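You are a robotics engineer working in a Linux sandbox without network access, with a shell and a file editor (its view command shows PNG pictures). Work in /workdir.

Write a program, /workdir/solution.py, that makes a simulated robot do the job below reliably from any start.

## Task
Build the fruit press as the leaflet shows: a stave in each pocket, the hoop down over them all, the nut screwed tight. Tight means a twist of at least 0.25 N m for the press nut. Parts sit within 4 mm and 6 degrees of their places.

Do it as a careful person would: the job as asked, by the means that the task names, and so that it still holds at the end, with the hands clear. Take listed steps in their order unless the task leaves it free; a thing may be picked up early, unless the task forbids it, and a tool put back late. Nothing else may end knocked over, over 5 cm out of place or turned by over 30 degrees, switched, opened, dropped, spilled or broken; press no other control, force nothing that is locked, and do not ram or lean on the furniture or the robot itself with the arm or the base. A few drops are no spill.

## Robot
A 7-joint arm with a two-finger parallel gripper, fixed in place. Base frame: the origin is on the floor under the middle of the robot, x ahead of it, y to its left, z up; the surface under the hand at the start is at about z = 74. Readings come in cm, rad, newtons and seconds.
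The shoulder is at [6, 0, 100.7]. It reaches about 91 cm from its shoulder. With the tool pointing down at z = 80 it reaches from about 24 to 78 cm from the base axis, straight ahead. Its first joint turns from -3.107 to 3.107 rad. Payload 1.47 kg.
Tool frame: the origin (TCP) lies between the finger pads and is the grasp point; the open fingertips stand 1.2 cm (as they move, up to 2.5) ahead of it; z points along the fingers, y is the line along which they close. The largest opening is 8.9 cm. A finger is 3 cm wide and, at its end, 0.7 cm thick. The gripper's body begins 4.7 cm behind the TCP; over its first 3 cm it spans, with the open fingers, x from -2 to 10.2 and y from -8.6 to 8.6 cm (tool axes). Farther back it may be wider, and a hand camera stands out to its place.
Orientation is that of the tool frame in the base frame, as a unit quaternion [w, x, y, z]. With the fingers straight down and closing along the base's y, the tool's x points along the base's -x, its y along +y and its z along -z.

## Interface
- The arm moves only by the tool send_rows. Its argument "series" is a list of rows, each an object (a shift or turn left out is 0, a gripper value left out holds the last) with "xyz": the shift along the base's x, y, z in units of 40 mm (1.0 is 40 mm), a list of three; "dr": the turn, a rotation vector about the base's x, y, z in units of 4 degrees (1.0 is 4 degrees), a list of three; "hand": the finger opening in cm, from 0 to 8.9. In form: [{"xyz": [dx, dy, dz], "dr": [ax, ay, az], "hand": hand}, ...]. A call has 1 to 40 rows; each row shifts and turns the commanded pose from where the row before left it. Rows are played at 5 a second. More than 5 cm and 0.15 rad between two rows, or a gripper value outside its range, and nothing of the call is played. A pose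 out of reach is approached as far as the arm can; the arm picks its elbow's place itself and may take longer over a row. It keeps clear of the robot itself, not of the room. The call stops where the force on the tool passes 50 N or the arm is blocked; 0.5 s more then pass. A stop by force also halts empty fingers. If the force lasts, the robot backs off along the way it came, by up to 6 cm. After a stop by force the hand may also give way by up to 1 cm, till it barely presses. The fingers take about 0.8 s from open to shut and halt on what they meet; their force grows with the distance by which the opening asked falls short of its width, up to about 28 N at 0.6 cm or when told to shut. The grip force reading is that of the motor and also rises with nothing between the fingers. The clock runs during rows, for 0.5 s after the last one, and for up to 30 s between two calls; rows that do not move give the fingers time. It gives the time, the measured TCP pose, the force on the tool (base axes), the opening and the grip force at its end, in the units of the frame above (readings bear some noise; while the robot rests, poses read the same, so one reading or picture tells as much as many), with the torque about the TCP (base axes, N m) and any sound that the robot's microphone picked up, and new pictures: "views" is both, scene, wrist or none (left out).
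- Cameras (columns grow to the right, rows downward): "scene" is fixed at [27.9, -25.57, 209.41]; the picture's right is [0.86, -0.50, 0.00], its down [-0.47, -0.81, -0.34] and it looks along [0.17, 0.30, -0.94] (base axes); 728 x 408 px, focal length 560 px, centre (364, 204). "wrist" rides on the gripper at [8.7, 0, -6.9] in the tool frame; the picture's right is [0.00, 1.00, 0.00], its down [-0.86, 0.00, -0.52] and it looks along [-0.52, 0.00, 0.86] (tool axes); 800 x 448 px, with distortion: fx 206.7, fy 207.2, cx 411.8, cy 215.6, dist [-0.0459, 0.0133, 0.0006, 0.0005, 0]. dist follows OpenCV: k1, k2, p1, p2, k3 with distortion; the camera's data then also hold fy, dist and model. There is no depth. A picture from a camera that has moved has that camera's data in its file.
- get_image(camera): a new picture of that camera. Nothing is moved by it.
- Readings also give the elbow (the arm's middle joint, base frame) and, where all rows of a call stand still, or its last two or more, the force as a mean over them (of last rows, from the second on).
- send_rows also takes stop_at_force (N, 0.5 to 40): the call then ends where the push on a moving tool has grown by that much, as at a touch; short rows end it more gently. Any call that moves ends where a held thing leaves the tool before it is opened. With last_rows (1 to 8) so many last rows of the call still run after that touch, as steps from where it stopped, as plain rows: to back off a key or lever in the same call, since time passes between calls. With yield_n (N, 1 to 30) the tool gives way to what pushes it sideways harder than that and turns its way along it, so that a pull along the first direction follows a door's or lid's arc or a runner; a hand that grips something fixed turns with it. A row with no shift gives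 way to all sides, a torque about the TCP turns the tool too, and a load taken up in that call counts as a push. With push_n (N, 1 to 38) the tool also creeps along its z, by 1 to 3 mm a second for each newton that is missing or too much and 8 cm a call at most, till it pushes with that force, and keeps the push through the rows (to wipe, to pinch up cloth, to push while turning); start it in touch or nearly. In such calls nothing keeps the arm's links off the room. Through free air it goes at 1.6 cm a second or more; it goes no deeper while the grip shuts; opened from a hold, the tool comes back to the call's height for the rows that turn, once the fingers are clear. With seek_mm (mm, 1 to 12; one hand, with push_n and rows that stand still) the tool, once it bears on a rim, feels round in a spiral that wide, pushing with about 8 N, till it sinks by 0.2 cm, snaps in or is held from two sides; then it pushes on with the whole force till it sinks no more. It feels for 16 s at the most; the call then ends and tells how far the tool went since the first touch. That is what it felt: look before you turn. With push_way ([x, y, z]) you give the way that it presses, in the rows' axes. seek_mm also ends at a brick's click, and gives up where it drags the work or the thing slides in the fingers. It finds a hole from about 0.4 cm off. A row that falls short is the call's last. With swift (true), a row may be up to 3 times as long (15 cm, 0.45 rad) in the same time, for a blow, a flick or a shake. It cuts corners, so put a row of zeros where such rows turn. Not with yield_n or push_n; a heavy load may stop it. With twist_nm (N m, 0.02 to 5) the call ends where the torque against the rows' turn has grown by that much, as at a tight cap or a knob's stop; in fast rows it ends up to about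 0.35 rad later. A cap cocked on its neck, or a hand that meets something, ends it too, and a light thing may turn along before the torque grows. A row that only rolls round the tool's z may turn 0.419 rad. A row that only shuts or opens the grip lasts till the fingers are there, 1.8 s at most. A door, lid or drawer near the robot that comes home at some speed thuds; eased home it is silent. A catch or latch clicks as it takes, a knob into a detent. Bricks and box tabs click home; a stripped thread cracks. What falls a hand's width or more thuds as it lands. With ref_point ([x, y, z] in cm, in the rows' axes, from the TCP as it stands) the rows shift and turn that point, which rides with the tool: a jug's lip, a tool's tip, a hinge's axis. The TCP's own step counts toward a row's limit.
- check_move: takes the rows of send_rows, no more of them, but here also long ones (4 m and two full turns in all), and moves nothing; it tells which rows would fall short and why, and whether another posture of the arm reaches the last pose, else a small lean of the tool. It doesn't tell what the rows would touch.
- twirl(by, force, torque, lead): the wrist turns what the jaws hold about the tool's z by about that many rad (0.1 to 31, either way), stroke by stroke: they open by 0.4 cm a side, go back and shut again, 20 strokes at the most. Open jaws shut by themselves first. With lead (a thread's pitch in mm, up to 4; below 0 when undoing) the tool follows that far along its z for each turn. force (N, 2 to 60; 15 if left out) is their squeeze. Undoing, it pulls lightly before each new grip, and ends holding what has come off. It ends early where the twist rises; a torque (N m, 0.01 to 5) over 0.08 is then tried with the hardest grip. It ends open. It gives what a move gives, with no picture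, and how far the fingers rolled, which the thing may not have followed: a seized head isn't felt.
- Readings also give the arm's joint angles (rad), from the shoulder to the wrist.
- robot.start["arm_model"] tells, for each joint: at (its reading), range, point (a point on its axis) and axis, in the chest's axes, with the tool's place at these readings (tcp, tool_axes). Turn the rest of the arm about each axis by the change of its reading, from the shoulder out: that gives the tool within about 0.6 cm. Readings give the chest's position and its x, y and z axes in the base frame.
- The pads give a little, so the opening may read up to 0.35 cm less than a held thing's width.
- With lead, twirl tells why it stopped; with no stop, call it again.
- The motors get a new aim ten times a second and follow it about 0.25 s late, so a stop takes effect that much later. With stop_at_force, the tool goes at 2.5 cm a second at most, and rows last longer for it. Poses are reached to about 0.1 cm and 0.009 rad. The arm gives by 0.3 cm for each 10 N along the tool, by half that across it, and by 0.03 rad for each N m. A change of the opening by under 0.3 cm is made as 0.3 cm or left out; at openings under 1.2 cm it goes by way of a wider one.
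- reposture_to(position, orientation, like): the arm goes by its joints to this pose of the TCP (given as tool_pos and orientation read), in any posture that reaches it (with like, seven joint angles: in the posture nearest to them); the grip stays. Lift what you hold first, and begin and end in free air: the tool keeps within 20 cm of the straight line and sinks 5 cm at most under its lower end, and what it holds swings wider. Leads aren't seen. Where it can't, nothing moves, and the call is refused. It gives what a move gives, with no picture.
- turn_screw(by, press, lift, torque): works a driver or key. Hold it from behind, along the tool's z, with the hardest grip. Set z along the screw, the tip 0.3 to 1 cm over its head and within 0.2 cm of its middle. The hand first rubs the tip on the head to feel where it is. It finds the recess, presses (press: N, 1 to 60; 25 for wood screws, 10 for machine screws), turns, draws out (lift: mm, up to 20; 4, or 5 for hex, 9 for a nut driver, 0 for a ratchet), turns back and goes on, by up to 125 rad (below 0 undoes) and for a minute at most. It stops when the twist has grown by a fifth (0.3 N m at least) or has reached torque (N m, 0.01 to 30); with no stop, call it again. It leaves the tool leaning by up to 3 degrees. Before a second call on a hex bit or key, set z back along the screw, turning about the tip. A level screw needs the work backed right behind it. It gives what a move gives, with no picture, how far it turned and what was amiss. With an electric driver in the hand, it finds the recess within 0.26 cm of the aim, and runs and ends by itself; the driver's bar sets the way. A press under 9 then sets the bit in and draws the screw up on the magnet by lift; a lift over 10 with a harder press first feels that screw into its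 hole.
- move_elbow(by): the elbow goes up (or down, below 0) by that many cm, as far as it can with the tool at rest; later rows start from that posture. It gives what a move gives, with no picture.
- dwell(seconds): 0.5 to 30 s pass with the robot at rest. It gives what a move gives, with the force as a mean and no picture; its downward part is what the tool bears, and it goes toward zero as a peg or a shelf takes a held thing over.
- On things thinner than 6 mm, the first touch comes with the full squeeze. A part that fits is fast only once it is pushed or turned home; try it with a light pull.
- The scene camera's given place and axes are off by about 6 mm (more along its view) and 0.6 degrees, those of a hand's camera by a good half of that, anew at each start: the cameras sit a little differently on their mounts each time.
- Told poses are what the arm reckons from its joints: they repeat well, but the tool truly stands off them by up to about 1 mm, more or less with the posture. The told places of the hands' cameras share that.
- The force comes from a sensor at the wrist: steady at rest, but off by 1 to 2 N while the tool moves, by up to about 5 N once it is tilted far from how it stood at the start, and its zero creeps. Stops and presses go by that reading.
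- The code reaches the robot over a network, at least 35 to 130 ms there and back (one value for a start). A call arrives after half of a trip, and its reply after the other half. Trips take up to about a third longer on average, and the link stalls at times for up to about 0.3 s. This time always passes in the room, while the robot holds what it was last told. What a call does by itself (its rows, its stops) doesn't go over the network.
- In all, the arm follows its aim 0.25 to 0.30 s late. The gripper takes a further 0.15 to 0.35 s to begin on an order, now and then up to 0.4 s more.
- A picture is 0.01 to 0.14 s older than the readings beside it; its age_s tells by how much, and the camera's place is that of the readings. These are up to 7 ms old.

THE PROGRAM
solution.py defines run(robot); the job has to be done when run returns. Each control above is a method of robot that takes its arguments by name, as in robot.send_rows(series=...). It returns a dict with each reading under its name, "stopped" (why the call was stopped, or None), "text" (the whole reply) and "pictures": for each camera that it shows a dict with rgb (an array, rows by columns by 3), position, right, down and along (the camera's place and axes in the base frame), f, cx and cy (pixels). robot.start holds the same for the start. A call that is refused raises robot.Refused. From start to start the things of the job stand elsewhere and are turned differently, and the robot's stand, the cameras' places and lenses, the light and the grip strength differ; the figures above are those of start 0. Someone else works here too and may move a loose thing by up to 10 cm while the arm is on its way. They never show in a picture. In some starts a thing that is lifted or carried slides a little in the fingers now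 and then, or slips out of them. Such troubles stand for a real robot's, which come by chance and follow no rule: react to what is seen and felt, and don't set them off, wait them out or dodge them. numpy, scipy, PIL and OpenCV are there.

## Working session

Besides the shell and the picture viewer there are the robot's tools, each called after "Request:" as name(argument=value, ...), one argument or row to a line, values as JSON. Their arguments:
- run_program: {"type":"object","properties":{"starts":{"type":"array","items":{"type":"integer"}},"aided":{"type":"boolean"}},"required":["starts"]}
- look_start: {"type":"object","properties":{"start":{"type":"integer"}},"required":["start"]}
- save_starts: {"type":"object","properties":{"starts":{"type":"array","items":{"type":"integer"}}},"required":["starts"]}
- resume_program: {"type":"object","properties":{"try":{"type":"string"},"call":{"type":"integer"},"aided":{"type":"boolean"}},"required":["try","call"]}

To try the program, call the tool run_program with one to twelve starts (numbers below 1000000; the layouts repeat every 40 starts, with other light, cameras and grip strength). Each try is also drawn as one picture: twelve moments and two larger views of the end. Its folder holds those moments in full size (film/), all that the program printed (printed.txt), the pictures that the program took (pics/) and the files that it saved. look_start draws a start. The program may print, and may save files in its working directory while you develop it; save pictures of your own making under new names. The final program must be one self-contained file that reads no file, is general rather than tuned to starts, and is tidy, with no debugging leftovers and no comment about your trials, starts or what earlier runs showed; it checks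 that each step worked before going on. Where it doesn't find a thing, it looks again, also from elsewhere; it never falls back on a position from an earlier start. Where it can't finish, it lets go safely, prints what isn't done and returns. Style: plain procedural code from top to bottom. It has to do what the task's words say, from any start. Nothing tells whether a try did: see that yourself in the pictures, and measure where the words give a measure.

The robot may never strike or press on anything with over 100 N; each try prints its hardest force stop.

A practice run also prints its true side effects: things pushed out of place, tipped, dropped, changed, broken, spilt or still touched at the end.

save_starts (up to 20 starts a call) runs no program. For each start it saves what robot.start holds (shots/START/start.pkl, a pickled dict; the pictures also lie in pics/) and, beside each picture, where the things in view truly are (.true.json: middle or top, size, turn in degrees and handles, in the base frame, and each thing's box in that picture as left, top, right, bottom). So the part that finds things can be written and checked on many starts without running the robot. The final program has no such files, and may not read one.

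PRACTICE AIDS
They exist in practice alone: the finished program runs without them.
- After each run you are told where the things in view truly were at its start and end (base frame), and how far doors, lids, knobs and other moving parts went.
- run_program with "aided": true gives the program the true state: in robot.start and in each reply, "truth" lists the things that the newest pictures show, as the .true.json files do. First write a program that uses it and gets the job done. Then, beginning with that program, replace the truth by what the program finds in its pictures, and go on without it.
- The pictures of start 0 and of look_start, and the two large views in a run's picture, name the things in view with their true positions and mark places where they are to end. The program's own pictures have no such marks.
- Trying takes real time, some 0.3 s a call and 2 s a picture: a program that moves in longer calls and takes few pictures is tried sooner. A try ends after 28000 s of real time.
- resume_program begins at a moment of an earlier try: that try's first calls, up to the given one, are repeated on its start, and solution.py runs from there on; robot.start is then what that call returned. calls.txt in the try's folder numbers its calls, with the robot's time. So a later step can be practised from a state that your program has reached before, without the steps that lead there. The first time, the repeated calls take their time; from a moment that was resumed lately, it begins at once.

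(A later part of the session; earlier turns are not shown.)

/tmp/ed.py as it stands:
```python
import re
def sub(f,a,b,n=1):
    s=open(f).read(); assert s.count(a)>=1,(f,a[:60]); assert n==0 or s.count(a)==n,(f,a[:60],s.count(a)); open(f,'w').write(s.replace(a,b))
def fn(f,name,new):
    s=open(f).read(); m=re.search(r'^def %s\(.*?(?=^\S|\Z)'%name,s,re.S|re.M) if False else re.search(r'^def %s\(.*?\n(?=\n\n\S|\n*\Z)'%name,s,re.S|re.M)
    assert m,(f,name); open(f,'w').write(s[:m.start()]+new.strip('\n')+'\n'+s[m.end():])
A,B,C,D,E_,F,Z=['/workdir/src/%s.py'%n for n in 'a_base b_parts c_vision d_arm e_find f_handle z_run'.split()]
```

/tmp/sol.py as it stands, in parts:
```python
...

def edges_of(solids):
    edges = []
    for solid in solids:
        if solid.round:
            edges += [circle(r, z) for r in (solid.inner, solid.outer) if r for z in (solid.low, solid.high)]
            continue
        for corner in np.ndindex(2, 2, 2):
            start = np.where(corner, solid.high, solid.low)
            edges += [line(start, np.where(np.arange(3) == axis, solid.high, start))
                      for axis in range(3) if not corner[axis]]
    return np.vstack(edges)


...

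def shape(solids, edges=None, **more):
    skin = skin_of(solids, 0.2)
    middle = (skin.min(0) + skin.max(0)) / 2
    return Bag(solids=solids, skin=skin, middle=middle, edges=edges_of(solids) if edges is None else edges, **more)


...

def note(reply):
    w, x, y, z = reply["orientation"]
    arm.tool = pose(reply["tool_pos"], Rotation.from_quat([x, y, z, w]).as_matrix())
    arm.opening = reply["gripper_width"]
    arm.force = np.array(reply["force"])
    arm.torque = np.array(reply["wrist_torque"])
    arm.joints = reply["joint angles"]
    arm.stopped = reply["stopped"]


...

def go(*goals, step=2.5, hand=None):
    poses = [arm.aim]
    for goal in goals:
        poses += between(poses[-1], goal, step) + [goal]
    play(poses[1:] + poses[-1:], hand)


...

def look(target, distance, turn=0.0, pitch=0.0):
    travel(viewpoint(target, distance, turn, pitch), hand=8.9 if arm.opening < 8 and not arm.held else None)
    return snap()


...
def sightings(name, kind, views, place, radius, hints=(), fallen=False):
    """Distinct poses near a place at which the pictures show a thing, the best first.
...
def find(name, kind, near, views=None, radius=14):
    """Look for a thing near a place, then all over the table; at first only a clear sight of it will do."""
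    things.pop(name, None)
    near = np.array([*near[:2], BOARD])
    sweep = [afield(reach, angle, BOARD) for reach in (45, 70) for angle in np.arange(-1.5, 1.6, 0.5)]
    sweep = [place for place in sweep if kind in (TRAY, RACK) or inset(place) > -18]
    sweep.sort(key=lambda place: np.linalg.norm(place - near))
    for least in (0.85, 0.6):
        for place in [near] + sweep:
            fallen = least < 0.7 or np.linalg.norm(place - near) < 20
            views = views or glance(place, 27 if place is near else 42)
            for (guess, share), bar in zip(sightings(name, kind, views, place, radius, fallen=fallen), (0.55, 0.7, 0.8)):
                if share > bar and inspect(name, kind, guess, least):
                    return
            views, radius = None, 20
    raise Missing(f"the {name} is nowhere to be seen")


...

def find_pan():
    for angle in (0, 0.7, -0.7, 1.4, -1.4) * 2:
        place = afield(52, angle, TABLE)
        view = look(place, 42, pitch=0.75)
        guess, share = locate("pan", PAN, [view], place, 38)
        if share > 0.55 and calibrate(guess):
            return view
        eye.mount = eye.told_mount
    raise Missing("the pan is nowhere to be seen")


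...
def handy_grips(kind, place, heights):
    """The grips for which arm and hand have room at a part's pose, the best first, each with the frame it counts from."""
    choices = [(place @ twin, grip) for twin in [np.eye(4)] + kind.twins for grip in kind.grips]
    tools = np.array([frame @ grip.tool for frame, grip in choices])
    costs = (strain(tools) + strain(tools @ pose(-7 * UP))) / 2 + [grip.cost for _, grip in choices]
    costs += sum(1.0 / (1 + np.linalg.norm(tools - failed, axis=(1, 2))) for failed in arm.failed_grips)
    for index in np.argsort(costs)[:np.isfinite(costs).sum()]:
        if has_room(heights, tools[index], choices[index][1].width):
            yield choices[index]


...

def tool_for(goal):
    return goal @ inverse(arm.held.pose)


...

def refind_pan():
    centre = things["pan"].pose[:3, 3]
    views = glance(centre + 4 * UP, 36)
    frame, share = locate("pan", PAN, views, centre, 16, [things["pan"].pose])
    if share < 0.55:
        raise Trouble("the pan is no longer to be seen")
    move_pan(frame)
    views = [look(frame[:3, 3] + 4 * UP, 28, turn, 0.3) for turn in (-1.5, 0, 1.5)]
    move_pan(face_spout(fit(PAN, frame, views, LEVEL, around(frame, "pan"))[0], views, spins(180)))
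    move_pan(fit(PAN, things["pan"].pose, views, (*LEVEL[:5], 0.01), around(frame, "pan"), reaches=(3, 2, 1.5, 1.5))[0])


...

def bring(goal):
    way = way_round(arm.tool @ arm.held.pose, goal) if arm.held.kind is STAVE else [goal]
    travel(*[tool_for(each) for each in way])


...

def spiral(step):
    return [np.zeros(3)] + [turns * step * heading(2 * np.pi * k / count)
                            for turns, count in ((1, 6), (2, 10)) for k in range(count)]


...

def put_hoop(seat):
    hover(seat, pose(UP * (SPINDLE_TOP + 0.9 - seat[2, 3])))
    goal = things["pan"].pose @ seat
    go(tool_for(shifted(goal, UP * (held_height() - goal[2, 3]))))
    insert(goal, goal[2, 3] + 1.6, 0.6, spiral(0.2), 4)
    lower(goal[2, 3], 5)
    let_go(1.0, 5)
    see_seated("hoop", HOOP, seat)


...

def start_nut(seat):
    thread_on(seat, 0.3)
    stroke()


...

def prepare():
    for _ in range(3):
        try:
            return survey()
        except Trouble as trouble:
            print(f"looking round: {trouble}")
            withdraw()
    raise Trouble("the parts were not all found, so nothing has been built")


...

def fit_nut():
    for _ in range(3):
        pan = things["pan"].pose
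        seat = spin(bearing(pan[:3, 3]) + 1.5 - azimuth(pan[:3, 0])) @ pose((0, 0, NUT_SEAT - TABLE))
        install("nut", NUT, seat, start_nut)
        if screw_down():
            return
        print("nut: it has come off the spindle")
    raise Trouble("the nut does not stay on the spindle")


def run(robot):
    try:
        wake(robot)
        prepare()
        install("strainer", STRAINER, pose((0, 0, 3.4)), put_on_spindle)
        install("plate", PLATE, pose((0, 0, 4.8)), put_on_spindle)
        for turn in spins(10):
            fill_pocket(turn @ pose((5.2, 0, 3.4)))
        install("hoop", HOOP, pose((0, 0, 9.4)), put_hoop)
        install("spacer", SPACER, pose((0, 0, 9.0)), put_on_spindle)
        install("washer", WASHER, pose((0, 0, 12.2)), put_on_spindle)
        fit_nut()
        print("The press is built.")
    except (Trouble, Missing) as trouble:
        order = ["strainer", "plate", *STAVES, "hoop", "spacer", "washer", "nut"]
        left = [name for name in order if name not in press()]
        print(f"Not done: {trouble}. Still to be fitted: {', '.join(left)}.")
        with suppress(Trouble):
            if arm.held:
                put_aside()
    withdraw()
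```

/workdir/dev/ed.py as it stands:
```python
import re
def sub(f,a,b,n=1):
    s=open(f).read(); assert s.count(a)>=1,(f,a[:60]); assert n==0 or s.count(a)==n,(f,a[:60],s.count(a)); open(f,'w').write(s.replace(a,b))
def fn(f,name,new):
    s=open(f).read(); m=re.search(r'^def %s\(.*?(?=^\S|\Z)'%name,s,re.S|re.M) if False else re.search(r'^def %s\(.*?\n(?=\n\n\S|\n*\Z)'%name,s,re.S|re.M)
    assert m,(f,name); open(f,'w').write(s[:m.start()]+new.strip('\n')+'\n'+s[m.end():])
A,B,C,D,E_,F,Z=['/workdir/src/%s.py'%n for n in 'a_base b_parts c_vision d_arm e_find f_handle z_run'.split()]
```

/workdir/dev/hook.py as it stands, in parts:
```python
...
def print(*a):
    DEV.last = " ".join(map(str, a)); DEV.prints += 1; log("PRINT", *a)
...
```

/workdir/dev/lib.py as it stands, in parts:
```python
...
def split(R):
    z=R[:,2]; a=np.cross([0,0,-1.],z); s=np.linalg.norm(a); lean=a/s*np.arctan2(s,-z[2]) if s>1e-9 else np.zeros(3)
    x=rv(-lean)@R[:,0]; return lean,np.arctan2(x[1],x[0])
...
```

```bash
cd /workdir && cat > /tmp/e4.py <<'E'
exec(open('/workdir/dev/ed.py').read())
sub(E_,'''            for (guess, share), bar in zip(sightings(name, kind, views, place, radius, fallen=fallen), (0.55, 0.7, 0.8)):
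''','''            found = sightings(name, kind, views, place, radius, fallen=fallen)
            for (guess, share), bar in zip(found, (0.55, 0.7, 0.8)):
''')
sub(F,"The grips for which arm and hand have room at a part's pose, the best first, each with the frame it counts from.","The grips that arm and hand have room for at a part's pose, the best first, each with its frame on the part.")
sub(E_,'def find_pan():\n','def find_pan():\n    """Look over the table for the pan and calibrate on it. Returns the picture in which it was found."""\n')
sub(F,'def refind_pan():\n','def refind_pan():\n    """Find the pan afresh, with all that sits in it, after it may have been moved."""\n')
sub(F,'def put_hoop(seat):\n','def put_hoop(seat):\n    """Lower the hoop over the spindle and down over the staves\' tops."""\n')
sub(F,'def start_nut(seat):\n','def start_nut(seat):\n    """Set the nut on the spindle\'s tip and give it its first turn."""\n')
sub(F,'def bring(goal):\n','def bring(goal):\n    """Carry the held part to a pose at the pan."""\n')
sub(F,'def spiral(step):\n','def spiral(step):\n    """Offsets at which to try an opening: the middle, then two rings around it."""\n')
sub(F,'def tool_for(goal):\n','def tool_for(goal):\n    """The tool\'s pose that puts the held part at a goal."""\n')
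sub(Z,'def prepare():\n','def prepare():\n    """Find everything before anything is touched."""\n')
sub(Z,'def fit_nut():\n','def fit_nut():\n    """Start the nut on the spindle and screw it tight."""\n')
sub(Z,'def run(robot):\n','def run(robot):\n    """Build the press in the leaflet\'s order."""\n')
sub(D,'def note(reply):\n','def note(reply):\n    """Keep the readings of a reply."""\n')
sub(D,'def go(*goals, step=2.5, hand=None):\n','def go(*goals, step=2.5, hand=None):\n    """Go straight from goal to goal."""\n')
sub(D,'def look(target, distance, turn=0.0, pitch=0.0):\n','def look(target, distance, turn=0.0, pitch=0.0):\n    """Move the wrist camera to face a place and take a picture."""\n')
sub(A,'def edges_of(solids):\n','def edges_of(solids):\n    """Points along all the solids\' edges, each with its direction."""\n')
sub(B,'def shape(solids, edges=None, **more):\n','def shape(solids, edges=None, **more):\n    """A kind of thing: its solids, points on its surface, its middle and the edges to look for."""\n')
E
python3 /tmp/e4.py; cat src/[a-z]_*.py > /tmp/sol.py; python3 /tmp/lint.py | head -5; cat > /tmp/same.py <<'E'
import numpy as np,ast
a={};b={}
exec(open('/tmp/sol_before.py').read(),a); exec(open('/tmp/sol.py').read(),b)
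def eq(x,y):
    if hasattr(x,'__dict__') and not isinstance(x,np.ndarray): return vars(x).keys()==vars(y).keys() and all(eq(vars(x)[k],vars(y)[k]) for k in vars(x))
    if isinstance(x,list): return len(x)==len(y) and all(eq(p,q) for p,q in zip(x,y))
    return np.array_equal(x,y)
print({k:eq(a[k],b[k]) for k in a if k.isupper() and k not in('PARTS',) and not eq(a[k],b[k])}, np.array_equal(a['hand_skin'](3.0),b['hand_skin'](3.0)))
def fs(f):
    out={}
    for n in ast.parse(open(f).read()).body:
        if isinstance(n,ast.FunctionDef):
            if ast.get_docstring(n): n.body=n.body[1:]
            out[n.name]=ast.unparse(n)
    return out
x,y=fs('/tmp/sol_before.py'),fs('/tmp/sol.py')
import difflib
for k in x:
    if x[k]!=y[k] and k not in('pinch','skin_of','hand_solids'):
        print(k); print('\n'.join(l[:170] for l in difflib.unified_diff(x[k].split('\n'),y[k].split('\n'),n=0,lineterm='') if l[0] in '+-' and l[:3] not in('---','+++')))
E
python3 /tmp/same.py
```

```text
unused ['run']
dups []
go unused set() undefined {'hand', 'step'} shadows set()
travel unused set() undefined {'hand'} shadows set()
1775 Counter({120: 2})
{} True
strain
-    return np.where((stretch > 21) & (stretch < 63.9) & (roll + 0.5 * lean < 2.6) & (lean < 1.25) & (overhang < 12), cost, np.inf)
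+    possible = (stretch > 21) & (stretch < 63.9) & (roll + 0.5 * lean < 2.6) & (lean < 1.25) & (overhang < 12)
+    return np.where(possible, cost, np.inf)
between
-        poses.append(pose(place, rot(lean + share * (last_lean - lean)) @ attitude(bearing(first) + roll + share * swing)))
+        axes = rot(lean + share * (last_lean - lean)) @ attitude(bearing(first) + roll + share * swing)
+        poses.append(pose(place, axes))
plausible
-    taken = any((np.linalg.norm(middle_of(other.kind, other.pose) - middle) < 0.9 for other in around(frame, name) if other.kind is kind))
+    taken = any((np.linalg.norm(middle_of(kind, other.pose) - middle) < 0.9 for other in around(frame, name) if other.kind is kind))
face_lugs
-    return max((frame @ spin(angle) for angle in np.arange(-most, most, 0.025)), key=lambda each: agreement(LUGS, each, views, others))
+    turns = [frame @ spin(angle) for angle in np.arange(-most, most, 0.025)]
+    return max(turns, key=lambda each: agreement(LUGS, each, views, others))
find
-    sweep = sorted((place for place in sweep if kind in (TRAY, RACK) or inset(place) > -18), key=lambda place: np.linalg.norm(place - near))
+    sweep = [place for place in sweep if kind in (TRAY, RACK) or inset(place) > -18]
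+    sweep.sort(key=lambda place: np.linalg.norm(place - near))
-            found = sightings(name, kind, views or glance(place, 27 if place is near else 42), place, radius, fallen=fallen)
-            if any((share > bar and inspect(name, kind, guess, least) for (guess, share), bar in zip(found, (0.55, 0.7, 0.8)))):
-                return
+            views = views or glance(place, 27 if place is near else 42)
+            found = sightings(name, kind, views, place, radius, fallen=fallen)
+            for (guess, share), bar in zip(found, (0.55, 0.7, 0.8)):
+                if share > bar and inspect(name, kind, guess, least):
+                    return
take
-        feel(shifted(arm.aim, (PAN_RADIUS + 0.5 - distances.min()) * heading(azimuth(points[distances.argmin()]))), 6, 0.3)
+        outward = heading(azimuth(points[distances.argmin()]))
+        feel(shifted(arm.aim, (PAN_RADIUS + 0.5 - distances.min()) * outward), 6, 0.3)
set_down
-    things[name] = Bag(kind=kind, pose=goal if tilt_of(goal) > 0.4 else levelled(goal, goal[2, 3]), fitted=False, views=[])
+    frame = goal if tilt_of(goal) > 0.4 else levelled(goal, goal[2, 3])
+    things[name] = Bag(kind=kind, pose=frame, fitted=False, views=[])
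put_aside
-    for attitude_there in [np.eye(4)] * int(tilt_of(frame) < 0.6) + [pose(axes=frame[:3, :3]), pose(axes=attitude(0)) @ held.pose]:
+    upright = [np.eye(4)] if tilt_of(frame) < 0.6 else []
+    for attitude_there in upright + [pose(axes=frame[:3, :3]), pose(axes=attitude(0)) @ held.pose]:
put_stave
-    insert(goal, goal[2, 3] + 1.7, 0.4, [a * along + b * outward for b in (0, 0.2, -0.2) for a in (0, 0.14, -0.14, 0.28, -0.28)], 10)
+    offsets = [a * along + b * outward for b in (0, 0.2, -0.2) for a in (0, 0.14, -0.14, 0.28, -0.28)]
+    insert(goal, goal[2, 3] + 1.7, 0.4, offsets, 10)
sits
-    return square and abs(frame[2, 2]) > 0.995 and (np.linalg.norm(middle_of(kind, frame) - middle_of(kind, goal)) < within)
+    off = np.linalg.norm(middle_of(kind, frame) - middle_of(kind, goal))
+    return square and abs(frame[2, 2]) > 0.995 and (off < within)
stroke
-    return play([turned(angle) for angle in np.linspace(0, sweep, int(abs(sweep) / 0.14) + 2)[1:]], push_n=5, twist_nm=0.2)
+    angles = np.linspace(0, sweep, int(abs(sweep) / 0.14) + 2)[1:]
+    return play([turned(angle) for angle in angles], push_n=5, twist_nm=0.2)
regrip
-    arm.held = Bag(name='nut', kind=NUT, pose=inverse(arm.tool) @ pose(nut[:3, 3], rot(UP * azimuth(tool[:3, 0]))), width=arm.opening)
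+    in_hand = inverse(arm.tool) @ pose(nut[:3, 3], rot(UP * azimuth(tool[:3, 0])))
+    arm.held = Bag(name='nut', kind=NUT, pose=in_hand, width=arm.opening)
track
-    if name not in things and (not (np.hypot(*(last_seen - things['pan'].pose[:3, 3])[:2]) < 10 and found_on_press(name, kind, seat))):
+    over_pan = np.hypot(*(last_seen - things['pan'].pose[:3, 3])[:2]) < 10
+    if name not in things and (not (over_pan and found_on_press(name, kind, seat))):
fit_nut
-        install('nut', NUT, spin(bearing(pan[:3, 3]) + 1.5 - azimuth(pan[:3, 0])) @ pose((0, 0, NUT_SEAT - TABLE)), start_nut)
+        seat = spin(bearing(pan[:3, 3]) + 1.5 - azimuth(pan[:3, 0])) @ pose((0, 0, NUT_SEAT - TABLE))
+        install('nut', NUT, seat, start_nut)
run
-        left = [name for name in ['strainer', 'plate', *STAVES, 'hoop', 'spacer', 'washer', 'nut'] if name not in press()]
+        order = ['strainer', 'plate', *STAVES, 'hoop', 'spacer', 'washer', 'nut']
+        left = [name for name in order if name not in press()]
```

```bash
cd /workdir && cat src/[a-z]_*.py > solution.py && python3 -c "import ast;ast.parse(open('solution.py').read())" && md5sum solution.py && grep -n -i -E "open\(|pickle|truth|DEV|start [0-9]|trial" solution.py; cp solution.py /tmp/final_A.py
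```

```text
2b7e669b642d5e0a17985ebc55b3c90d  solution.py
```

Request:
run_program(
  starts=[62,63,65,66,68,69,71,75,77,78,79,61],
)

```text
start 62: the program ran to its end; ended at 1166 s after 532 calls; force stops 0; side effects: none; picture: runs/027_start62/film.png
truly, at the start (base frame, cm): press pan middle [57.1, 32.4, 81.3], turned -9.0 degrees; stave middle [22.9, 45.5, 78.8], turned 54.0 degrees; stave middle [25.5, 49.2, 78.8], turned 54.0 degrees; stave middle [28.1, 52.8, 78.8], turned 54.0 degrees; stave middle [28.1, 41.8, 78.8], turned 54.0 degrees; stave middle [30.7, 45.4, 78.8], turned 54.0 degrees; stave middle [33.3, 49.1, 78.8], turned 54.0 degrees; stave middle [33.2, 38.0, 78.8], turned 54.0 degrees; stave middle [35.9, 41.7, 78.8], turned 54.0 degrees; stave middle [38.5, 45.3, 78.8], turned 54.0 degrees; stave middle [36.0, 52.7, 78.8], turned 54.0 degrees; basket hoop middle [78.4, 18.0, 75.9], turned -39.0 degrees; strainer disc middle [66.9, 11.1, 75.7], turned -39.0 degrees; pressing plate middle [76.4, 3.4, 77.1], turned -39.0 degrees; spacer block middle [57.9, 4.5, 76.6], turned 151.0 degrees; thrust washer middle [64.4, 0.7, 75.4], turned -39.0 degrees
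truly, at the end (base frame, cm): press pan middle [57.1, 32.4, 81.3], turned -9.0 degrees; stave middle [61.0, 29.5, 81.2], turned -45.0 degrees; stave middle [58.1, 28.0, 81.2], turned -81.0 degrees; stave middle [54.9, 28.5, 81.2], turned -117.0 degrees; stave middle [52.6, 30.8, 81.2], turned 27.0 degrees; stave middle [52.1, 34.0, 81.2], turned -9.0 degrees; stave middle [62.4, 32.4, 81.2], turned -9.0 degrees; stave middle [53.6, 36.8, 81.2], turned -45.0 degrees; basket hoop middle [57.3, 33.1, 84.3], turned -8.0 degrees; pressing plate middle [57.3, 33.2, 80.9], turned -9.0 degrees; spacer block middle [57.2, 33.2, 84.6], turned -171.0 degrees; thrust washer middle [57.3, 33.2, 86.6], turned -4.0 degrees; press nut middle [57.3, 33.2, 88.2], turned 98.0 degrees; press leaflet middle [84.0, 48.0, 87.3], turned -52.0 degrees; stave board middle [34.2, 50.3, 75.3], turned -36.0 degrees; press parts board middle [74.3, 9.7, 74.5], turned -39.0 degrees
The press is built.

start 63: the program ran to its end; ended at 1221 s after 561 calls; force stops 0; side effects: none; picture: runs/027_start63/film.png
truly, at the start (base frame, cm): press pan middle [47.2, 24.3, 81.3], turned -25.0 degrees; stave middle [20.6, 42.2, 78.8], turned 54.0 degrees; stave middle [23.3, 45.9, 78.8], turned 54.0 degrees; stave middle [25.9, 49.6, 78.8], turned 54.0 degrees; stave middle [25.9, 38.5, 78.8], turned 54.0 degrees; stave middle [28.5, 42.2, 78.8], turned 54.0 degrees; stave middle [31.1, 45.8, 78.8], turned 54.0 degrees; stave middle [31.1, 34.8, 78.8], turned 54.0 degrees; stave middle [33.7, 38.4, 78.8], turned 54.0 degrees; stave middle [36.3, 42.1, 78.8], turned 54.0 degrees; stave middle [33.7, 49.5, 78.8], turned 54.0 degrees; basket hoop middle [81.2, 12.5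, 75.9], turned 43.0 degrees; strainer disc middle [61.3, 11.9, 75.7], turned -104.0 degrees; pressing plate middle [72.7, -0.5, 77.1], turned -45.0 degrees; spacer block middle [53.6, 4.8, 76.6], turned -104.0 degrees; thrust washer middle [60.6, -2.0, 75.4], turned -45.0 degrees
truly, at the end (base frame, cm): press pan middle [47.2, 24.3, 81.3], turned -25.0 degrees; stave middle [44.1, 21.2, 81.2], turned -133.0 degrees; stave middle [47.0, 19.9, 81.2], turned -97.0 degrees; stave middle [50.1, 20.6, 81.2], turned -61.0 degrees; stave middle [48.1, 30.3, 81.2], turned -97.0 degrees; stave middle [45.0, 29.6, 81.2], turned -61.0 degrees; stave middle [42.8, 27.3, 81.2], turned -25.0 degrees; stave middle [52.3, 22.9, 81.2], turned -25.0 degrees; stave middle [52.6, 26.1, 81.2], turned 11.0 degrees; stave middle [51.1, 28.9, 81.2], turned -133.0 degrees; stave middle [42.4, 24.1, 81.2], turned 11.0 degrees; basket hoop middle [47.5, 25.1, 84.3], turned 155.0 degrees; pressing plate middle [47.5, 25.1, 80.9], turned -10.0 degrees; spacer block middle [47.5, 25.0, 84.6], turned -70.0 degrees; thrust washer middle [47.5, 25.1, 86.6], turned -11.0 degrees; press nut middle [47.5, 25.1, 88.2], turned -88.0 degrees
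The press is built.

start 65: the program ran to its end; ended at 1170 s after 542 calls; force stops 0; side effects: none; picture: runs/027_start65/film.png
truly, at the start (base frame, cm): press pan middle [51.0, 11.3, 81.3], turned 118.0 degrees; stave middle [25.2, 34.0, 78.8], turned 51.0 degrees; stave middle [28.0, 37.5, 78.8], turned 51.0 degrees; stave middle [30.8, 41.0, 78.8], turned 51.0 degrees; stave middle [30.2, 30.0, 78.8], turned 51.0 degrees; stave middle [33.0, 33.5, 78.8], turned 51.0 degrees; stave middle [35.8, 37.0, 78.8], turned 51.0 degrees; stave middle [35.2, 26.0, 78.8], turned 51.0 degrees; stave middle [38.0, 29.5, 78.8], turned 51.0 degrees; stave middle [40.8, 33.0, 78.8], turned 51.0 degrees; stave middle [38.6, 40.6, 78.8], turned 51.0 degrees; basket hoop middle [88.5, 2.4, 75.9], turned -31.0 degrees; strainer disc middle [69.9, -1.0, 75.7], turned -45.0 degrees; pressing plate middle [78.5, -9.7, 77.1], turned -45.0 degrees; spacer block middle [55.8, -4.6, 76.1], turned 62.0 degrees; thrust washer middle [66.3, -11.0, 75.4], turned -45.0 degrees
truly, at the end (base frame, cm): press pan middle [57.0, 12.5, 81.3], turned 116.0 degrees; stave middle [55.4, 7.1, 81.2], turned 80.0 degrees; stave middle [52.6, 8.6, 81.2], turned 44.0 degrees; stave middle [58.6, 7.5, 81.2], turned 115.0 degrees; stave middle [54.1, 16.8, 81.2], turned 116.0 degrees; stave middle [51.7, 14.7, 81.2], turned 152.0 degrees; stave middle [51.2, 11.5, 81.2], turned -172.0 degrees; stave middle [60.9, 9.7, 81.2], turned 152.0 degrees; basket hoop middle [56.3, 12.1, 84.3], turned -65.0 degrees; pressing plate middle [56.4, 12.2, 80.9], turned -21.0 degrees; spacer block middle [56.3, 12.1, 84.6], turned -5.0 degrees; thrust washer middle [56.3, 12.2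, 86.6], turned -20.0 degrees; press nut middle [56.3, 12.1, 88.2], turned -101.0 degrees; press parts board middle [77.1, -3.2, 74.5], turned -45.0 degrees; press leaflet middle [75.8, 40.9, 87.3], turned -50.0 degrees; stave board middle [36.8, 38.2, 75.3], turned -39.0 degrees
The press is built.

start 66: the program ran to its end; ended at 1175 s after 529 calls; force stops 0; side effects: none; picture: runs/027_start66/film.png
truly, at the start (base frame, cm): press pan middle [51.0, 29.0, 81.3], turned 51.0 degrees; stave middle [20.5, 49.1, 78.8], turned 43.0 degrees; stave middle [23.8, 52.2, 78.8], turned 43.0 degrees; stave middle [27.1, 55.2, 78.8], turned 43.0 degrees; stave middle [24.9, 44.4, 78.8], turned 43.0 degrees; stave middle [28.2, 47.5, 78.8], turned 43.0 degrees; stave middle [31.4, 50.6, 78.8], turned 43.0 degrees; stave middle [29.2, 39.7, 78.8], turned 43.0 degrees; stave middle [32.5, 42.8, 78.8], turned 43.0 degrees; stave middle [35.8, 45.9, 78.8], turned 43.0 degrees; stave middle [34.7, 53.6, 78.8], turned 43.0 degrees; basket hoop middle [85.3, 11.8, 75.9], turned 121.0 degrees; strainer disc middle [63.1, 9.4, 75.7], turned -121.0 degrees; pressing plate middle [73.8, 0.1, 77.1], turned -45.0 degrees; spacer block middle [53.2, 0.8, 76.3], turned -135.0 degrees; thrust washer middle [61.6, -1.3, 75.4], turned -45.0 degrees
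truly, at the end (base frame, cm): press pan middle [51.0, 29.1, 81.3], turned 50.0 degrees; stave middle [55.4, 30.8, 81.2], turned 14.0 degrees; stave middle [55.3, 27.7, 81.2], turned -22.0 degrees; stave middle [53.3, 25.2, 81.2], turned -58.0 degrees; stave middle [50.1, 24.4, 81.2], turned -94.0 degrees; stave middle [45.4, 28.3, 81.2], turned 14.0 degrees; stave middle [45.6, 31.5, 81.2], turned -22.0 degrees; stave middle [47.7, 33.9, 81.2], turned -58.0 degrees; stave middle [53.8, 33.5, 81.2], turned -130.0 degrees; stave middle [47.1, 25.5, 81.2], turned -130.0 degrees; basket hoop middle [50.5, 29.5, 84.3], turned -129.0 degrees; pressing plate middle [50.4, 29.5, 80.9], turned -10.0 degrees; spacer block middle [50.5, 29.6, 84.6], turned -41.0 degrees; thrust washer middle [50.4, 29.6, 86.6], turned -10.0 degrees; press nut middle [50.4, 29.6, 88.2], turned 99.0 degrees; press leaflet middle [73.5, 50.6, 87.3], turned -49.0 degrees
The press is built.

start 68: the program ran to its end; ended at 1205 s after 540 calls; force stops 0; side effects: none; picture: runs/027_start68/film.png
truly, at the start (base frame, cm): press pan middle [61.1, 22.5, 81.3], turned -105.0 degrees; stave middle [25.7, 37.2, 78.8], turned 48.0 degrees; stave middle [28.7, 40.6, 78.8], turned 48.0 degrees; stave middle [31.6, 44.0, 78.8], turned 48.0 degrees; stave middle [30.4, 33.0, 78.8], turned 48.0 degrees; stave middle [33.4, 36.3, 78.8], turned 48.0 degrees; stave middle [36.4, 39.7, 78.8], turned 48.0 degrees; stave middle [35.2, 28.7, 78.8], turned 48.0 degrees; stave middle [38.2, 32.1, 78.8], turned 48.0 degrees; stave middle [41.2, 35.5, 78.8], turned 48.0 degrees; stave middle [39.4, 43.1, 78.8], turned 48.0 degrees; basket hoop middle [92.3, 8.0, 75.9], turned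 40.0 degrees; strainer disc middle [73.1, 2.2, 75.7], turned -46.0 degrees; pressing plate middle [81.6, -6.6, 77.1], turned -46.0 degrees; spacer block middle [61.3, -2.9, 76.6], turned -55.0 degrees; thrust washer middle [69.4, -7.8, 75.4], turned -46.0 degrees
truly, at the end (base frame, cm): press pan middle [61.1, 22.5, 81.3], turned -105.0 degrees; stave middle [57.8, 19.0, 81.2], turned -141.0 degrees; stave middle [56.7, 22.1, 81.2], turned 3.0 degrees; stave middle [57.5, 25.1, 81.2], turned -33.0 degrees; stave middle [60.0, 27.2, 81.2], turned -69.0 degrees; stave middle [66.2, 19.6, 81.2], turned 147.0 degrees; stave middle [63.8, 17.5, 81.2], turned 111.0 degrees; stave middle [60.6, 17.3, 81.2], turned 75.0 degrees; basket hoop middle [61.8, 22.4, 84.3], turned 75.0 degrees; pressing plate middle [61.9, 22.3, 80.9], turned -30.0 degrees; spacer block middle [61.8, 22.4, 84.6], turned -40.0 degrees; thrust washer middle [61.8, 22.3, 86.6], turned -30.0 degrees; press nut middle [61.9, 22.3, 88.2], turned 84.0 degrees; press leaflet middle [82.5, 41.1, 87.3], turned -49.0 degrees; press parts board middle [80.3, 0.0, 74.5], turned -46.0 degrees; stave board middle [37.4, 40.8, 75.3], turned -42.0 degrees
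The press is built.

start 69: the program ran to its end; ended at 1291 s after 568 calls; force stops 0; side effects: none; picture: runs/027_start69/film.png
truly, at the start (base frame, cm): press pan middle [49.2, 27.3, 81.3], turned -25.0 degrees; stave middle [18.3, 47.8, 78.8], turned 42.0 degrees; stave middle [21.6, 50.9, 78.8], turned 42.0 degrees; stave middle [24.9, 53.9, 78.8], turned 42.0 degrees; stave middle [22.6, 43.1, 78.8], turned 42.0 degrees; stave middle [25.9, 46.1, 78.8], turned 42.0 degrees; stave middle [29.3, 49.2, 78.8], turned 42.0 degrees; stave middle [26.9, 38.4, 78.8], turned 42.0 degrees; stave middle [30.2, 41.4, 78.8], turned 42.0 degrees; stave middle [33.6, 44.4, 78.8], turned 42.0 degrees; stave middle [32.6, 52.2, 78.8], turned 42.0 degrees; basket hoop middle [88.2, 14.1, 75.9], turned -117.0 degrees; strainer disc middle [67.4, 7.4, 75.7], turned 43.0 degrees; pressing plate middle [76.6, -4.9, 77.1], turned -82.0 degrees; spacer block middle [54.4, 7.5, 76.2], turned 4.0 degrees; thrust washer middle [58.0, 0.2, 75.4], turned 3.0 degrees
truly, at the end (base frame, cm): press pan middle [49.2, 27.3, 81.3], turned -25.0 degrees; stave middle [52.1, 23.5, 81.2], turned -61.0 degrees; stave middle [48.9, 22.9, 81.2], turned -97.0 degrees; stave middle [46.1, 24.2, 81.2], turned -133.0 degrees; stave middle [44.5, 27.1, 81.2], turned 11.0 degrees; stave middle [44.9, 30.3, 81.2], turned -25.0 degrees; stave middle [54.2, 25.9, 81.2], turned -25.0 degrees; stave middle [47.1, 32.6, 81.2], turned -61.0 degrees; basket hoop middle [49.6, 28.0, 84.3], turned -25.0 degrees; pressing plate middle [49.5, 28.1, 80.9], turned -44.0 degrees; spacer block middle [49.6, 28.0, 84.6], turned 139.0 degrees; thrust washer middle [49.6, 28.1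, 86.6], turned 38.0 degrees; press nut middle [49.6, 28.1, 88.2], turned -81.0 degrees; press leaflet middle [74.0, 51.1, 87.3], turned -53.0 degrees; stave board middle [30.3, 50.1, 75.3], turned -48.0 degrees; press parts board middle [73.2, 6.9, 74.5], turned -46.0 degrees
The press is built.

start 71: the program ran to its end; ended at 1186 s after 541 calls; force stops 0; side effects: none; picture: runs/027_start71/film.png
truly, at the start (base frame, cm): press pan middle [48.4, 17.4, 81.3], turned -77.0 degrees; stave middle [17.8, 31.7, 78.8], turned 53.0 degrees; stave middle [20.5, 35.3, 78.8], turned 53.0 degrees; stave middle [23.2, 38.9, 78.8], turned 53.0 degrees; stave middle [22.9, 27.8, 78.8], turned 53.0 degrees; stave middle [25.6, 31.4, 78.8], turned 53.0 degrees; stave middle [28.3, 35.0, 78.8], turned 53.0 degrees; stave middle [28.0, 23.9, 78.8], turned 53.0 degrees; stave middle [30.7, 27.5, 78.8], turned 53.0 degrees; stave middle [33.4, 31.1, 78.8], turned 53.0 degrees; stave middle [31.1, 38.6, 78.8], turned 53.0 degrees; basket hoop middle [73.8, 7.4, 75.9], turned -42.0 degrees; strainer disc middle [62.0, 1.1, 75.7], turned -42.0 degrees; pressing plate middle [71.0, -7.0, 77.1], turned -42.0 degrees; spacer block middle [53.9, -4.5, 76.6], turned -42.0 degrees; thrust washer middle [80.9, -3.0, 75.4], turned 156.0 degrees
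truly, at the end (base frame, cm): press pan middle [48.4, 17.4, 81.3], turned -77.0 degrees; stave middle [47.2, 12.8, 81.2], turned -113.0 degrees; stave middle [44.7, 14.9, 81.2], turned -149.0 degrees; stave middle [44.1, 18.1, 81.2], turned -5.0 degrees; stave middle [45.3, 21.0, 81.2], turned -41.0 degrees; stave middle [53.7, 20.2, 81.2], turned -149.0 degrees; stave middle [54.4, 17.1, 81.2], turned 175.0 degrees; stave middle [53.1, 14.1, 81.2], turned 139.0 degrees; stave middle [50.3, 12.5, 81.2], turned 102.0 degrees; stave middle [48.1, 22.6, 81.2], turned -77.0 degrees; basket hoop middle [49.2, 17.6, 84.3], turned -79.0 degrees; pressing plate middle [49.2, 17.6, 80.9], turned -17.0 degrees; spacer block middle [49.2, 17.7, 84.6], turned -16.0 degrees; thrust washer middle [49.2, 17.6, 86.6], turned -168.0 degrees; press nut middle [49.2, 17.6, 88.2], turned 87.0 degrees; stave board middle [29.2, 36.1, 75.3], turned -37.0 degrees
The press is built.

start 75: the program ran to its end; ended at 1191 s after 548 calls; force stops 0; side effects: none; picture: runs/027_start75/film.png
truly, at the start (base frame, cm): press pan middle [43.9, 20.7, 81.3], turned -76.0 degrees; stave middle [15.2, 36.0, 78.8], turned 49.0 degrees; stave middle [18.2, 39.4, 78.8], turned 49.0 degrees; stave middle [21.1, 42.8, 78.8], turned 49.0 degrees; stave middle [20.0, 31.8, 78.8], turned 49.0 degrees; stave middle [23.0, 35.2, 78.8], turned 49.0 degrees; stave middle [26.0, 38.6, 78.8], turned 49.0 degrees; stave middle [24.9, 27.6, 78.8], turned 49.0 degrees; stave middle [27.8, 31.0, 78.8], turned 49.0 degrees; stave middle [30.8, 34.4, 78.8], turned 49.0 degrees; stave middle [28.9, 42.0, 78.8], turned 49.0 degrees; basket hoop middle [81.5, 7.5, 75.9], turned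 12.0 degrees; strainer disc middle [61.3, 3.4, 75.7], turned 30.0 degrees; pressing plate middle [72.6, -8.8, 77.1], turned -113.0 degrees; spacer block middle [49.0, 1.3, 76.4], turned 164.0 degrees; thrust washer middle [70.6, 19.7, 75.4], turned 1.0 degrees
truly, at the end (base frame, cm): press pan middle [43.9, 20.7, 81.3], turned -76.0 degrees; stave middle [42.7, 16.1, 81.2], turned -112.0 degrees; stave middle [40.3, 18.1, 81.2], turned -148.0 degrees; stave middle [39.5, 21.3, 81.2], turned -4.0 degrees; stave middle [40.7, 24.3, 81.2], turned -40.0 degrees; stave middle [49.9, 20.6, 81.2], turned -4.0 degrees; stave middle [48.7, 17.6, 81.2], turned -40.0 degrees; stave middle [45.9, 15.9, 81.2], turned -76.0 degrees; basket hoop middle [44.7, 20.9, 84.3], turned 104.0 degrees; pressing plate middle [44.6, 21.0, 80.9], turned -81.0 degrees; spacer block middle [44.7, 21.0, 84.6], turned 160.0 degrees; thrust washer middle [44.6, 20.9, 86.6], turned 15.0 degrees; press nut middle [44.7, 20.9, 88.2], turned 90.0 degrees; stave board middle [26.9, 39.7, 75.3], turned -41.0 degrees; press leaflet middle [61.7, 49.7, 87.3], turned -40.0 degrees; press parts board middle [68.5, 2.5, 74.5], turned -45.0 degrees
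The press is built.

start 77: the program ran to its end; ended at 1293 s after 604 calls; force stops 0; side effects: none; picture: runs/027_start77/film.png
truly, at the start (base frame, cm): press pan middle [46.1, 23.7, 81.3], turned -48.0 degrees; stave middle [14.0, 36.7, 78.8], turned 42.0 degrees; stave middle [17.4, 39.7, 78.8], turned 42.0 degrees; stave middle [20.7, 42.7, 78.8], turned 42.0 degrees; stave middle [18.3, 31.9, 78.8], turned 42.0 degrees; stave middle [21.7, 34.9, 78.8], turned 42.0 degrees; stave middle [25.0, 37.9, 78.8], turned 42.0 degrees; stave middle [22.6, 27.1, 78.8], turned 42.0 degrees; stave middle [25.9, 30.1, 78.8], turned 42.0 degrees; stave middle [29.3, 33.1, 78.8], turned 42.0 degrees; stave middle [28.4, 40.9, 78.8], turned 42.0 degrees; basket hoop middle [81.1, 8.8, 75.9], turned 139.0 degrees; strainer disc middle [62.4, 3.7, 75.7], turned -43.0 degrees; pressing plate middle [71.3, -4.6, 77.1], turned -43.0 degrees; spacer block middle [51.9, -2.5, 76.6], turned 67.0 degrees; thrust washer middle [58.6, -11.1, 75.1], turned -131.0 degrees
truly, at the end (base frame, cm): press pan middle [53.7, 30.0, 81.3], turned -47.0 degrees; stave middle [54.9, 25.4, 81.2], turned -83.0 degrees; stave middle [51.7, 25.9, 81.2], turned -119.0 degrees; stave middle [49.1, 31.5, 81.2], turned -11.0 degrees; stave middle [49.6, 28.3, 81.2], turned 25.0 degrees; stave middle [50.7, 34.3, 81.2], turned -47.0 degrees; stave middle [53.6, 35.7, 81.2], turned -83.0 degrees; stave middle [57.8, 26.8, 81.2], turned -47.0 degrees; stave middle [59.4, 29.5, 81.2], turned -11.0 degrees; basket hoop middle [54.3, 30.5, 84.3], turned 132.0 degrees; pressing plate middle [54.3, 30.5, 80.9], turned -17.0 degrees; spacer block middle [54.3, 30.5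, 84.6], turned 98.0 degrees; thrust washer middle [54.3, 30.5, 86.6], turned 135.0 degrees; press nut middle [54.3, 30.5, 88.2], turned -84.0 degrees; press leaflet middle [73.8, 43.7, 87.3], turned -44.0 degrees; stave board middle [26.1, 38.9, 75.3], turned -48.0 degrees
stave 8: it slipped out of the fingers
The press is built.

start 78: the program ran to its end; ended at 1182 s after 553 calls; force stops 0; side effects: none; picture: runs/027_start78/film.png
truly, at the start (base frame, cm): press pan middle [51.5, 11.8, 81.3], turned 55.0 degrees; stave middle [24.4, 30.3, 78.8], turned 52.0 degrees; stave middle [27.2, 33.9, 78.8], turned 52.0 degrees; stave middle [30.0, 37.4, 78.8], turned 52.0 degrees; stave middle [29.5, 26.4, 78.8], turned 52.0 degrees; stave middle [32.2, 29.9, 78.8], turned 52.0 degrees; stave middle [35.0, 33.5, 78.8], turned 52.0 degrees; stave middle [34.5, 22.5, 78.8], turned 52.0 degrees; stave middle [37.3, 26.0, 78.8], turned 52.0 degrees; stave middle [40.0, 29.5, 78.8], turned 52.0 degrees; stave middle [37.8, 37.0, 78.8], turned 52.0 degrees; basket hoop middle [88.4, 0.8, 75.9], turned 112.0 degrees; strainer disc middle [67.9, -2.9, 75.7], turned -44.0 degrees; pressing plate middle [76.6, -11.4, 77.1], turned -44.0 degrees; spacer block middle [59.6, -8.2, 76.6], turned -44.0 degrees; thrust washer middle [64.5, -12.9, 75.4], turned -44.0 degrees
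truly, at the end (base frame, cm): press pan middle [51.5, 11.8, 81.3], turned 55.0 degrees; stave middle [54.0, 8.1, 81.2], turned -53.0 degrees; stave middle [55.8, 10.7, 81.2], turned -17.0 degrees; stave middle [55.8, 13.9, 81.2], turned -161.0 degrees; stave middle [45.9, 13.8, 81.2], turned 163.0 degrees; stave middle [46.0, 10.6, 81.2], turned 20.0 degrees; stave middle [47.9, 8.0, 81.2], turned 55.0 degrees; stave middle [47.7, 16.4, 81.2], turned 127.0 degrees; stave middle [51.0, 7.1, 81.2], turned 91.0 degrees; basket hoop middle [51.0, 12.3, 84.3], turned 56.0 degrees; pressing plate middle [50.8, 12.2, 80.9], turned -19.0 degrees; spacer block middle [50.8, 12.2, 84.6], turned -20.0 degrees; thrust washer middle [50.9, 12.3, 86.6], turned -22.0 degrees; press nut middle [50.8, 12.3, 88.2], turned -98.0 degrees; stave board middle [35.9, 34.7, 75.3], turned -38.0 degrees; press leaflet middle [68.8, 42.2, 87.3], turned -37.0 degrees
The press is built.

start 79: the program ran to its end; ended at 1204 s after 551 calls; force stops 0; side effects: none; picture: runs/027_start79/film.png
truly, at the start (base frame, cm): press pan middle [49.6, 24.8, 81.3], turned 18.0 degrees; stave middle [14.1, 39.3, 78.8], turned 37.0 degrees; stave middle [17.7, 42.0, 78.8], turned 37.0 degrees; stave middle [21.3, 44.7, 78.8], turned 37.0 degrees; stave middle [18.0, 34.2, 78.8], turned 37.0 degrees; stave middle [21.6, 36.9, 78.8], turned 37.0 degrees; stave middle [25.2, 39.6, 78.8], turned 37.0 degrees; stave middle [21.8, 29.1, 78.8], turned 37.0 degrees; stave middle [25.4, 31.8, 78.8], turned 37.0 degrees; stave middle [29.0, 34.5, 78.8], turned 37.0 degrees; stave middle [28.8, 42.3, 78.8], turned 37.0 degrees; basket hoop middle [82.0, 8.2, 75.9], turned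 -175.0 degrees; strainer disc middle [61.1, 4.6, 75.7], turned -49.0 degrees; pressing plate middle [69.1, -4.6, 77.1], turned -49.0 degrees; spacer block middle [54.2, -3.1, 76.6], turned 123.0 degrees; thrust washer middle [61.8, -7.9, 75.4], turned 14.0 degrees
truly, at the end (base frame, cm): press pan middle [49.6, 24.8, 81.3], turned 18.0 degrees; stave middle [54.3, 24.0, 81.2], turned -18.0 degrees; stave middle [52.4, 21.4, 81.2], turned -54.0 degrees; stave middle [49.3, 20.4, 81.2], turned -90.0 degrees; stave middle [46.3, 21.4, 81.2], turned -126.0 degrees; stave middle [44.4, 24.1, 81.2], turned 18.0 degrees; stave middle [44.4, 27.2, 81.2], turned -18.0 degrees; stave middle [46.3, 29.8, 81.2], turned -54.0 degrees; stave middle [52.4, 29.8, 81.2], turned -126.0 degrees; stave middle [54.3, 27.2, 81.2], turned 18.0 degrees; basket hoop middle [49.4, 25.6, 84.3], turned -163.0 degrees; pressing plate middle [49.3, 25.6, 80.9], turned -12.0 degrees; spacer block middle [49.3, 25.6, 84.6], turned 157.0 degrees; thrust washer middle [49.3, 25.6, 86.6], turned 57.0 degrees; press nut middle [49.3, 25.6, 88.2], turned 92.0 degrees; press leaflet middle [70.5, 49.0, 87.3], turned -41.0 degrees
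The press is built.

start 61: the program ran to its end; ended at 1275 s after 573 calls; force stops 0; side effects: none; picture: runs/027_start61/film.png
truly, at the start (base frame, cm): press pan middle [40.5, -18.8, 81.3], turned 146.0 degrees; stave middle [34.3, 15.4, 78.8], turned -6.0 degrees; stave middle [38.7, 14.9, 78.8], turned -6.0 degrees; stave middle [43.2, 14.5, 78.8], turned -6.0 degrees; stave middle [33.6, 9.0, 78.8], turned -6.0 degrees; stave middle [38.1, 8.6, 78.8], turned -6.0 degrees; stave middle [42.6, 8.1, 78.8], turned -6.0 degrees; stave middle [33.0, 2.6, 78.8], turned -6.0 degrees; stave middle [37.4, 2.2, 78.8], turned -6.0 degrees; stave middle [41.9, 1.7, 78.8], turned -6.0 degrees; stave middle [47.0, 7.7, 78.8], turned -6.0 degrees; basket hoop middle [55.1, -45.3, 75.9], turned -90.0 degrees; strainer disc middle [42.5, -40.8, 75.7], turned -90.0 degrees; pressing plate middle [40.8, -56.6, 77.1], turned 29.0 degrees; spacer block middle [34.3, -40.2, 76.6], turned 33.0 degrees; thrust washer middle [29.0, -46.9, 75.1], turned 69.0 degrees
truly, at the end (base frame, cm): press pan middle [40.5, -18.8, 81.3], turned 146.0 degrees; stave middle [38.3, -14.6, 81.2], turned -69.0 degrees; stave middle [41.5, -14.4, 81.2], turned -106.0 degrees; stave middle [44.1, -16.2, 81.2], turned -142.0 degrees; stave middle [44.4, -22.4, 81.2], turned -34.0 degrees; stave middle [38.7, -24.5, 81.2], turned -106.0 degrees; stave middle [35.9, -22.7, 81.2], turned -142.0 degrees; stave middle [34.9, -19.6, 81.2], turned -177.0 degrees; stave middle [35.8, -16.6, 81.2], turned -34.0 degrees; stave middle [41.8, -24.4, 81.2], turned -70.0 degrees; basket hoop middle [40.1, -19.5, 84.3], turned -33.0 degrees; pressing plate middle [40.0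, -19.5, 80.9], turned 56.0 degrees; spacer block middle [40.0, -19.4, 84.6], turned 60.0 degrees; thrust washer middle [40.0, -19.4, 86.6], turned 64.0 degrees; press nut middle [40.0, -19.4, 88.2], turned -146.0 degrees; stave board middle [44.0, 8.0, 75.3], turned -96.0 degrees
looking round: stopped in row 5: the arm was blocked (arm near the robot's body); the commanded pose is now the measured one
looking round: stopped in row 4: the arm was blocked (arm near the robot's body); the commanded pose is now the measured one
The press is built.
```

```bash
cd /workdir; ls runs/027_start61 runs/027_start61/film; ls runs/027_start61/pics | head -5; ls runs/027_start61/pics | tail -3; head -60 runs/027_start61/calls.txt | tr '\n' ';' | cut -c1-1500
```

```text
runs/027_start61:
calls.txt
film
film.png
pics
printed.txt
solution.py

runs/027_start61/film:
00_0s.png
01_33s.png
02_93s.png
03_122s.png
04_224s.png
05_317s.png
06_394s.png
07_551s.png
08_691s.png
09_853s.png
10_1170s.png
11_1275s.png
000_scene.json
000_scene.png
000_wrist.json
000_wrist.png
005_wrist.json
604_wrist.png
620_wrist.json
620_wrist.png
1 1.8 s send_rows;2 4.8 s reposture_to;3 8.7 s send_rows;4 8.7 s get_image;5 17.5 s send_rows;6 17.5 s get_image;7 18.6 s move_elbow;8 22.0 s send_rows;9 22.1 s get_image;10 27.4 s send_rows;11 27.5 s get_image;12 32.8 s send_rows;13 32.9 s get_image;14 33.9 s move_elbow;15 35.0 s send_rows;16 36.4 s reposture_to;17 39.5 s send_rows;18 39.5 s get_image;19 46.1 s send_rows;20 46.1 s get_image;21 77.0 s move_elbow;22 78.1 s send_rows;23 81.8 s send_rows;24 81.8 s get_image;25 82.8 s move_elbow;26 83.8 s send_rows;27 85.8 s reposture_to;28 87.3 s send_rows;29 88.1 s send_rows;30 89.1 s send_rows;31 90.0 s move_elbow;32 91.1 s send_rows;33 92.0 s reposture_to;34 93.3 s send_rows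;35 94.1 s send_rows;36 96.5 s send_rows;37 97.4 s move_elbow;38 98.5 s send_rows;39 101.0 s reposture_to;40 105.2 s send_rows;41 105.3 s get_image;42 113.5 s send_rows;43 113.5 s get_image;44 117.0 s send_rows;45 117.1 s get_image;46 122.3 s send_rows;47 122.4 s get_image;48 127.7 s send_rows;49 127.7 s get_image;50 130.8 s send_rows;51 130.9 s get_image;52 137.4 s send_rows;53 137.5 s get_image;54 171.1 s send_rows;55 171.2 s get_image;56 174.0 s send_rows;57 174.1 s get_image;58 193.0 s send_rows;59 193.0 s get_image;60 196.1 s send_rows;
```

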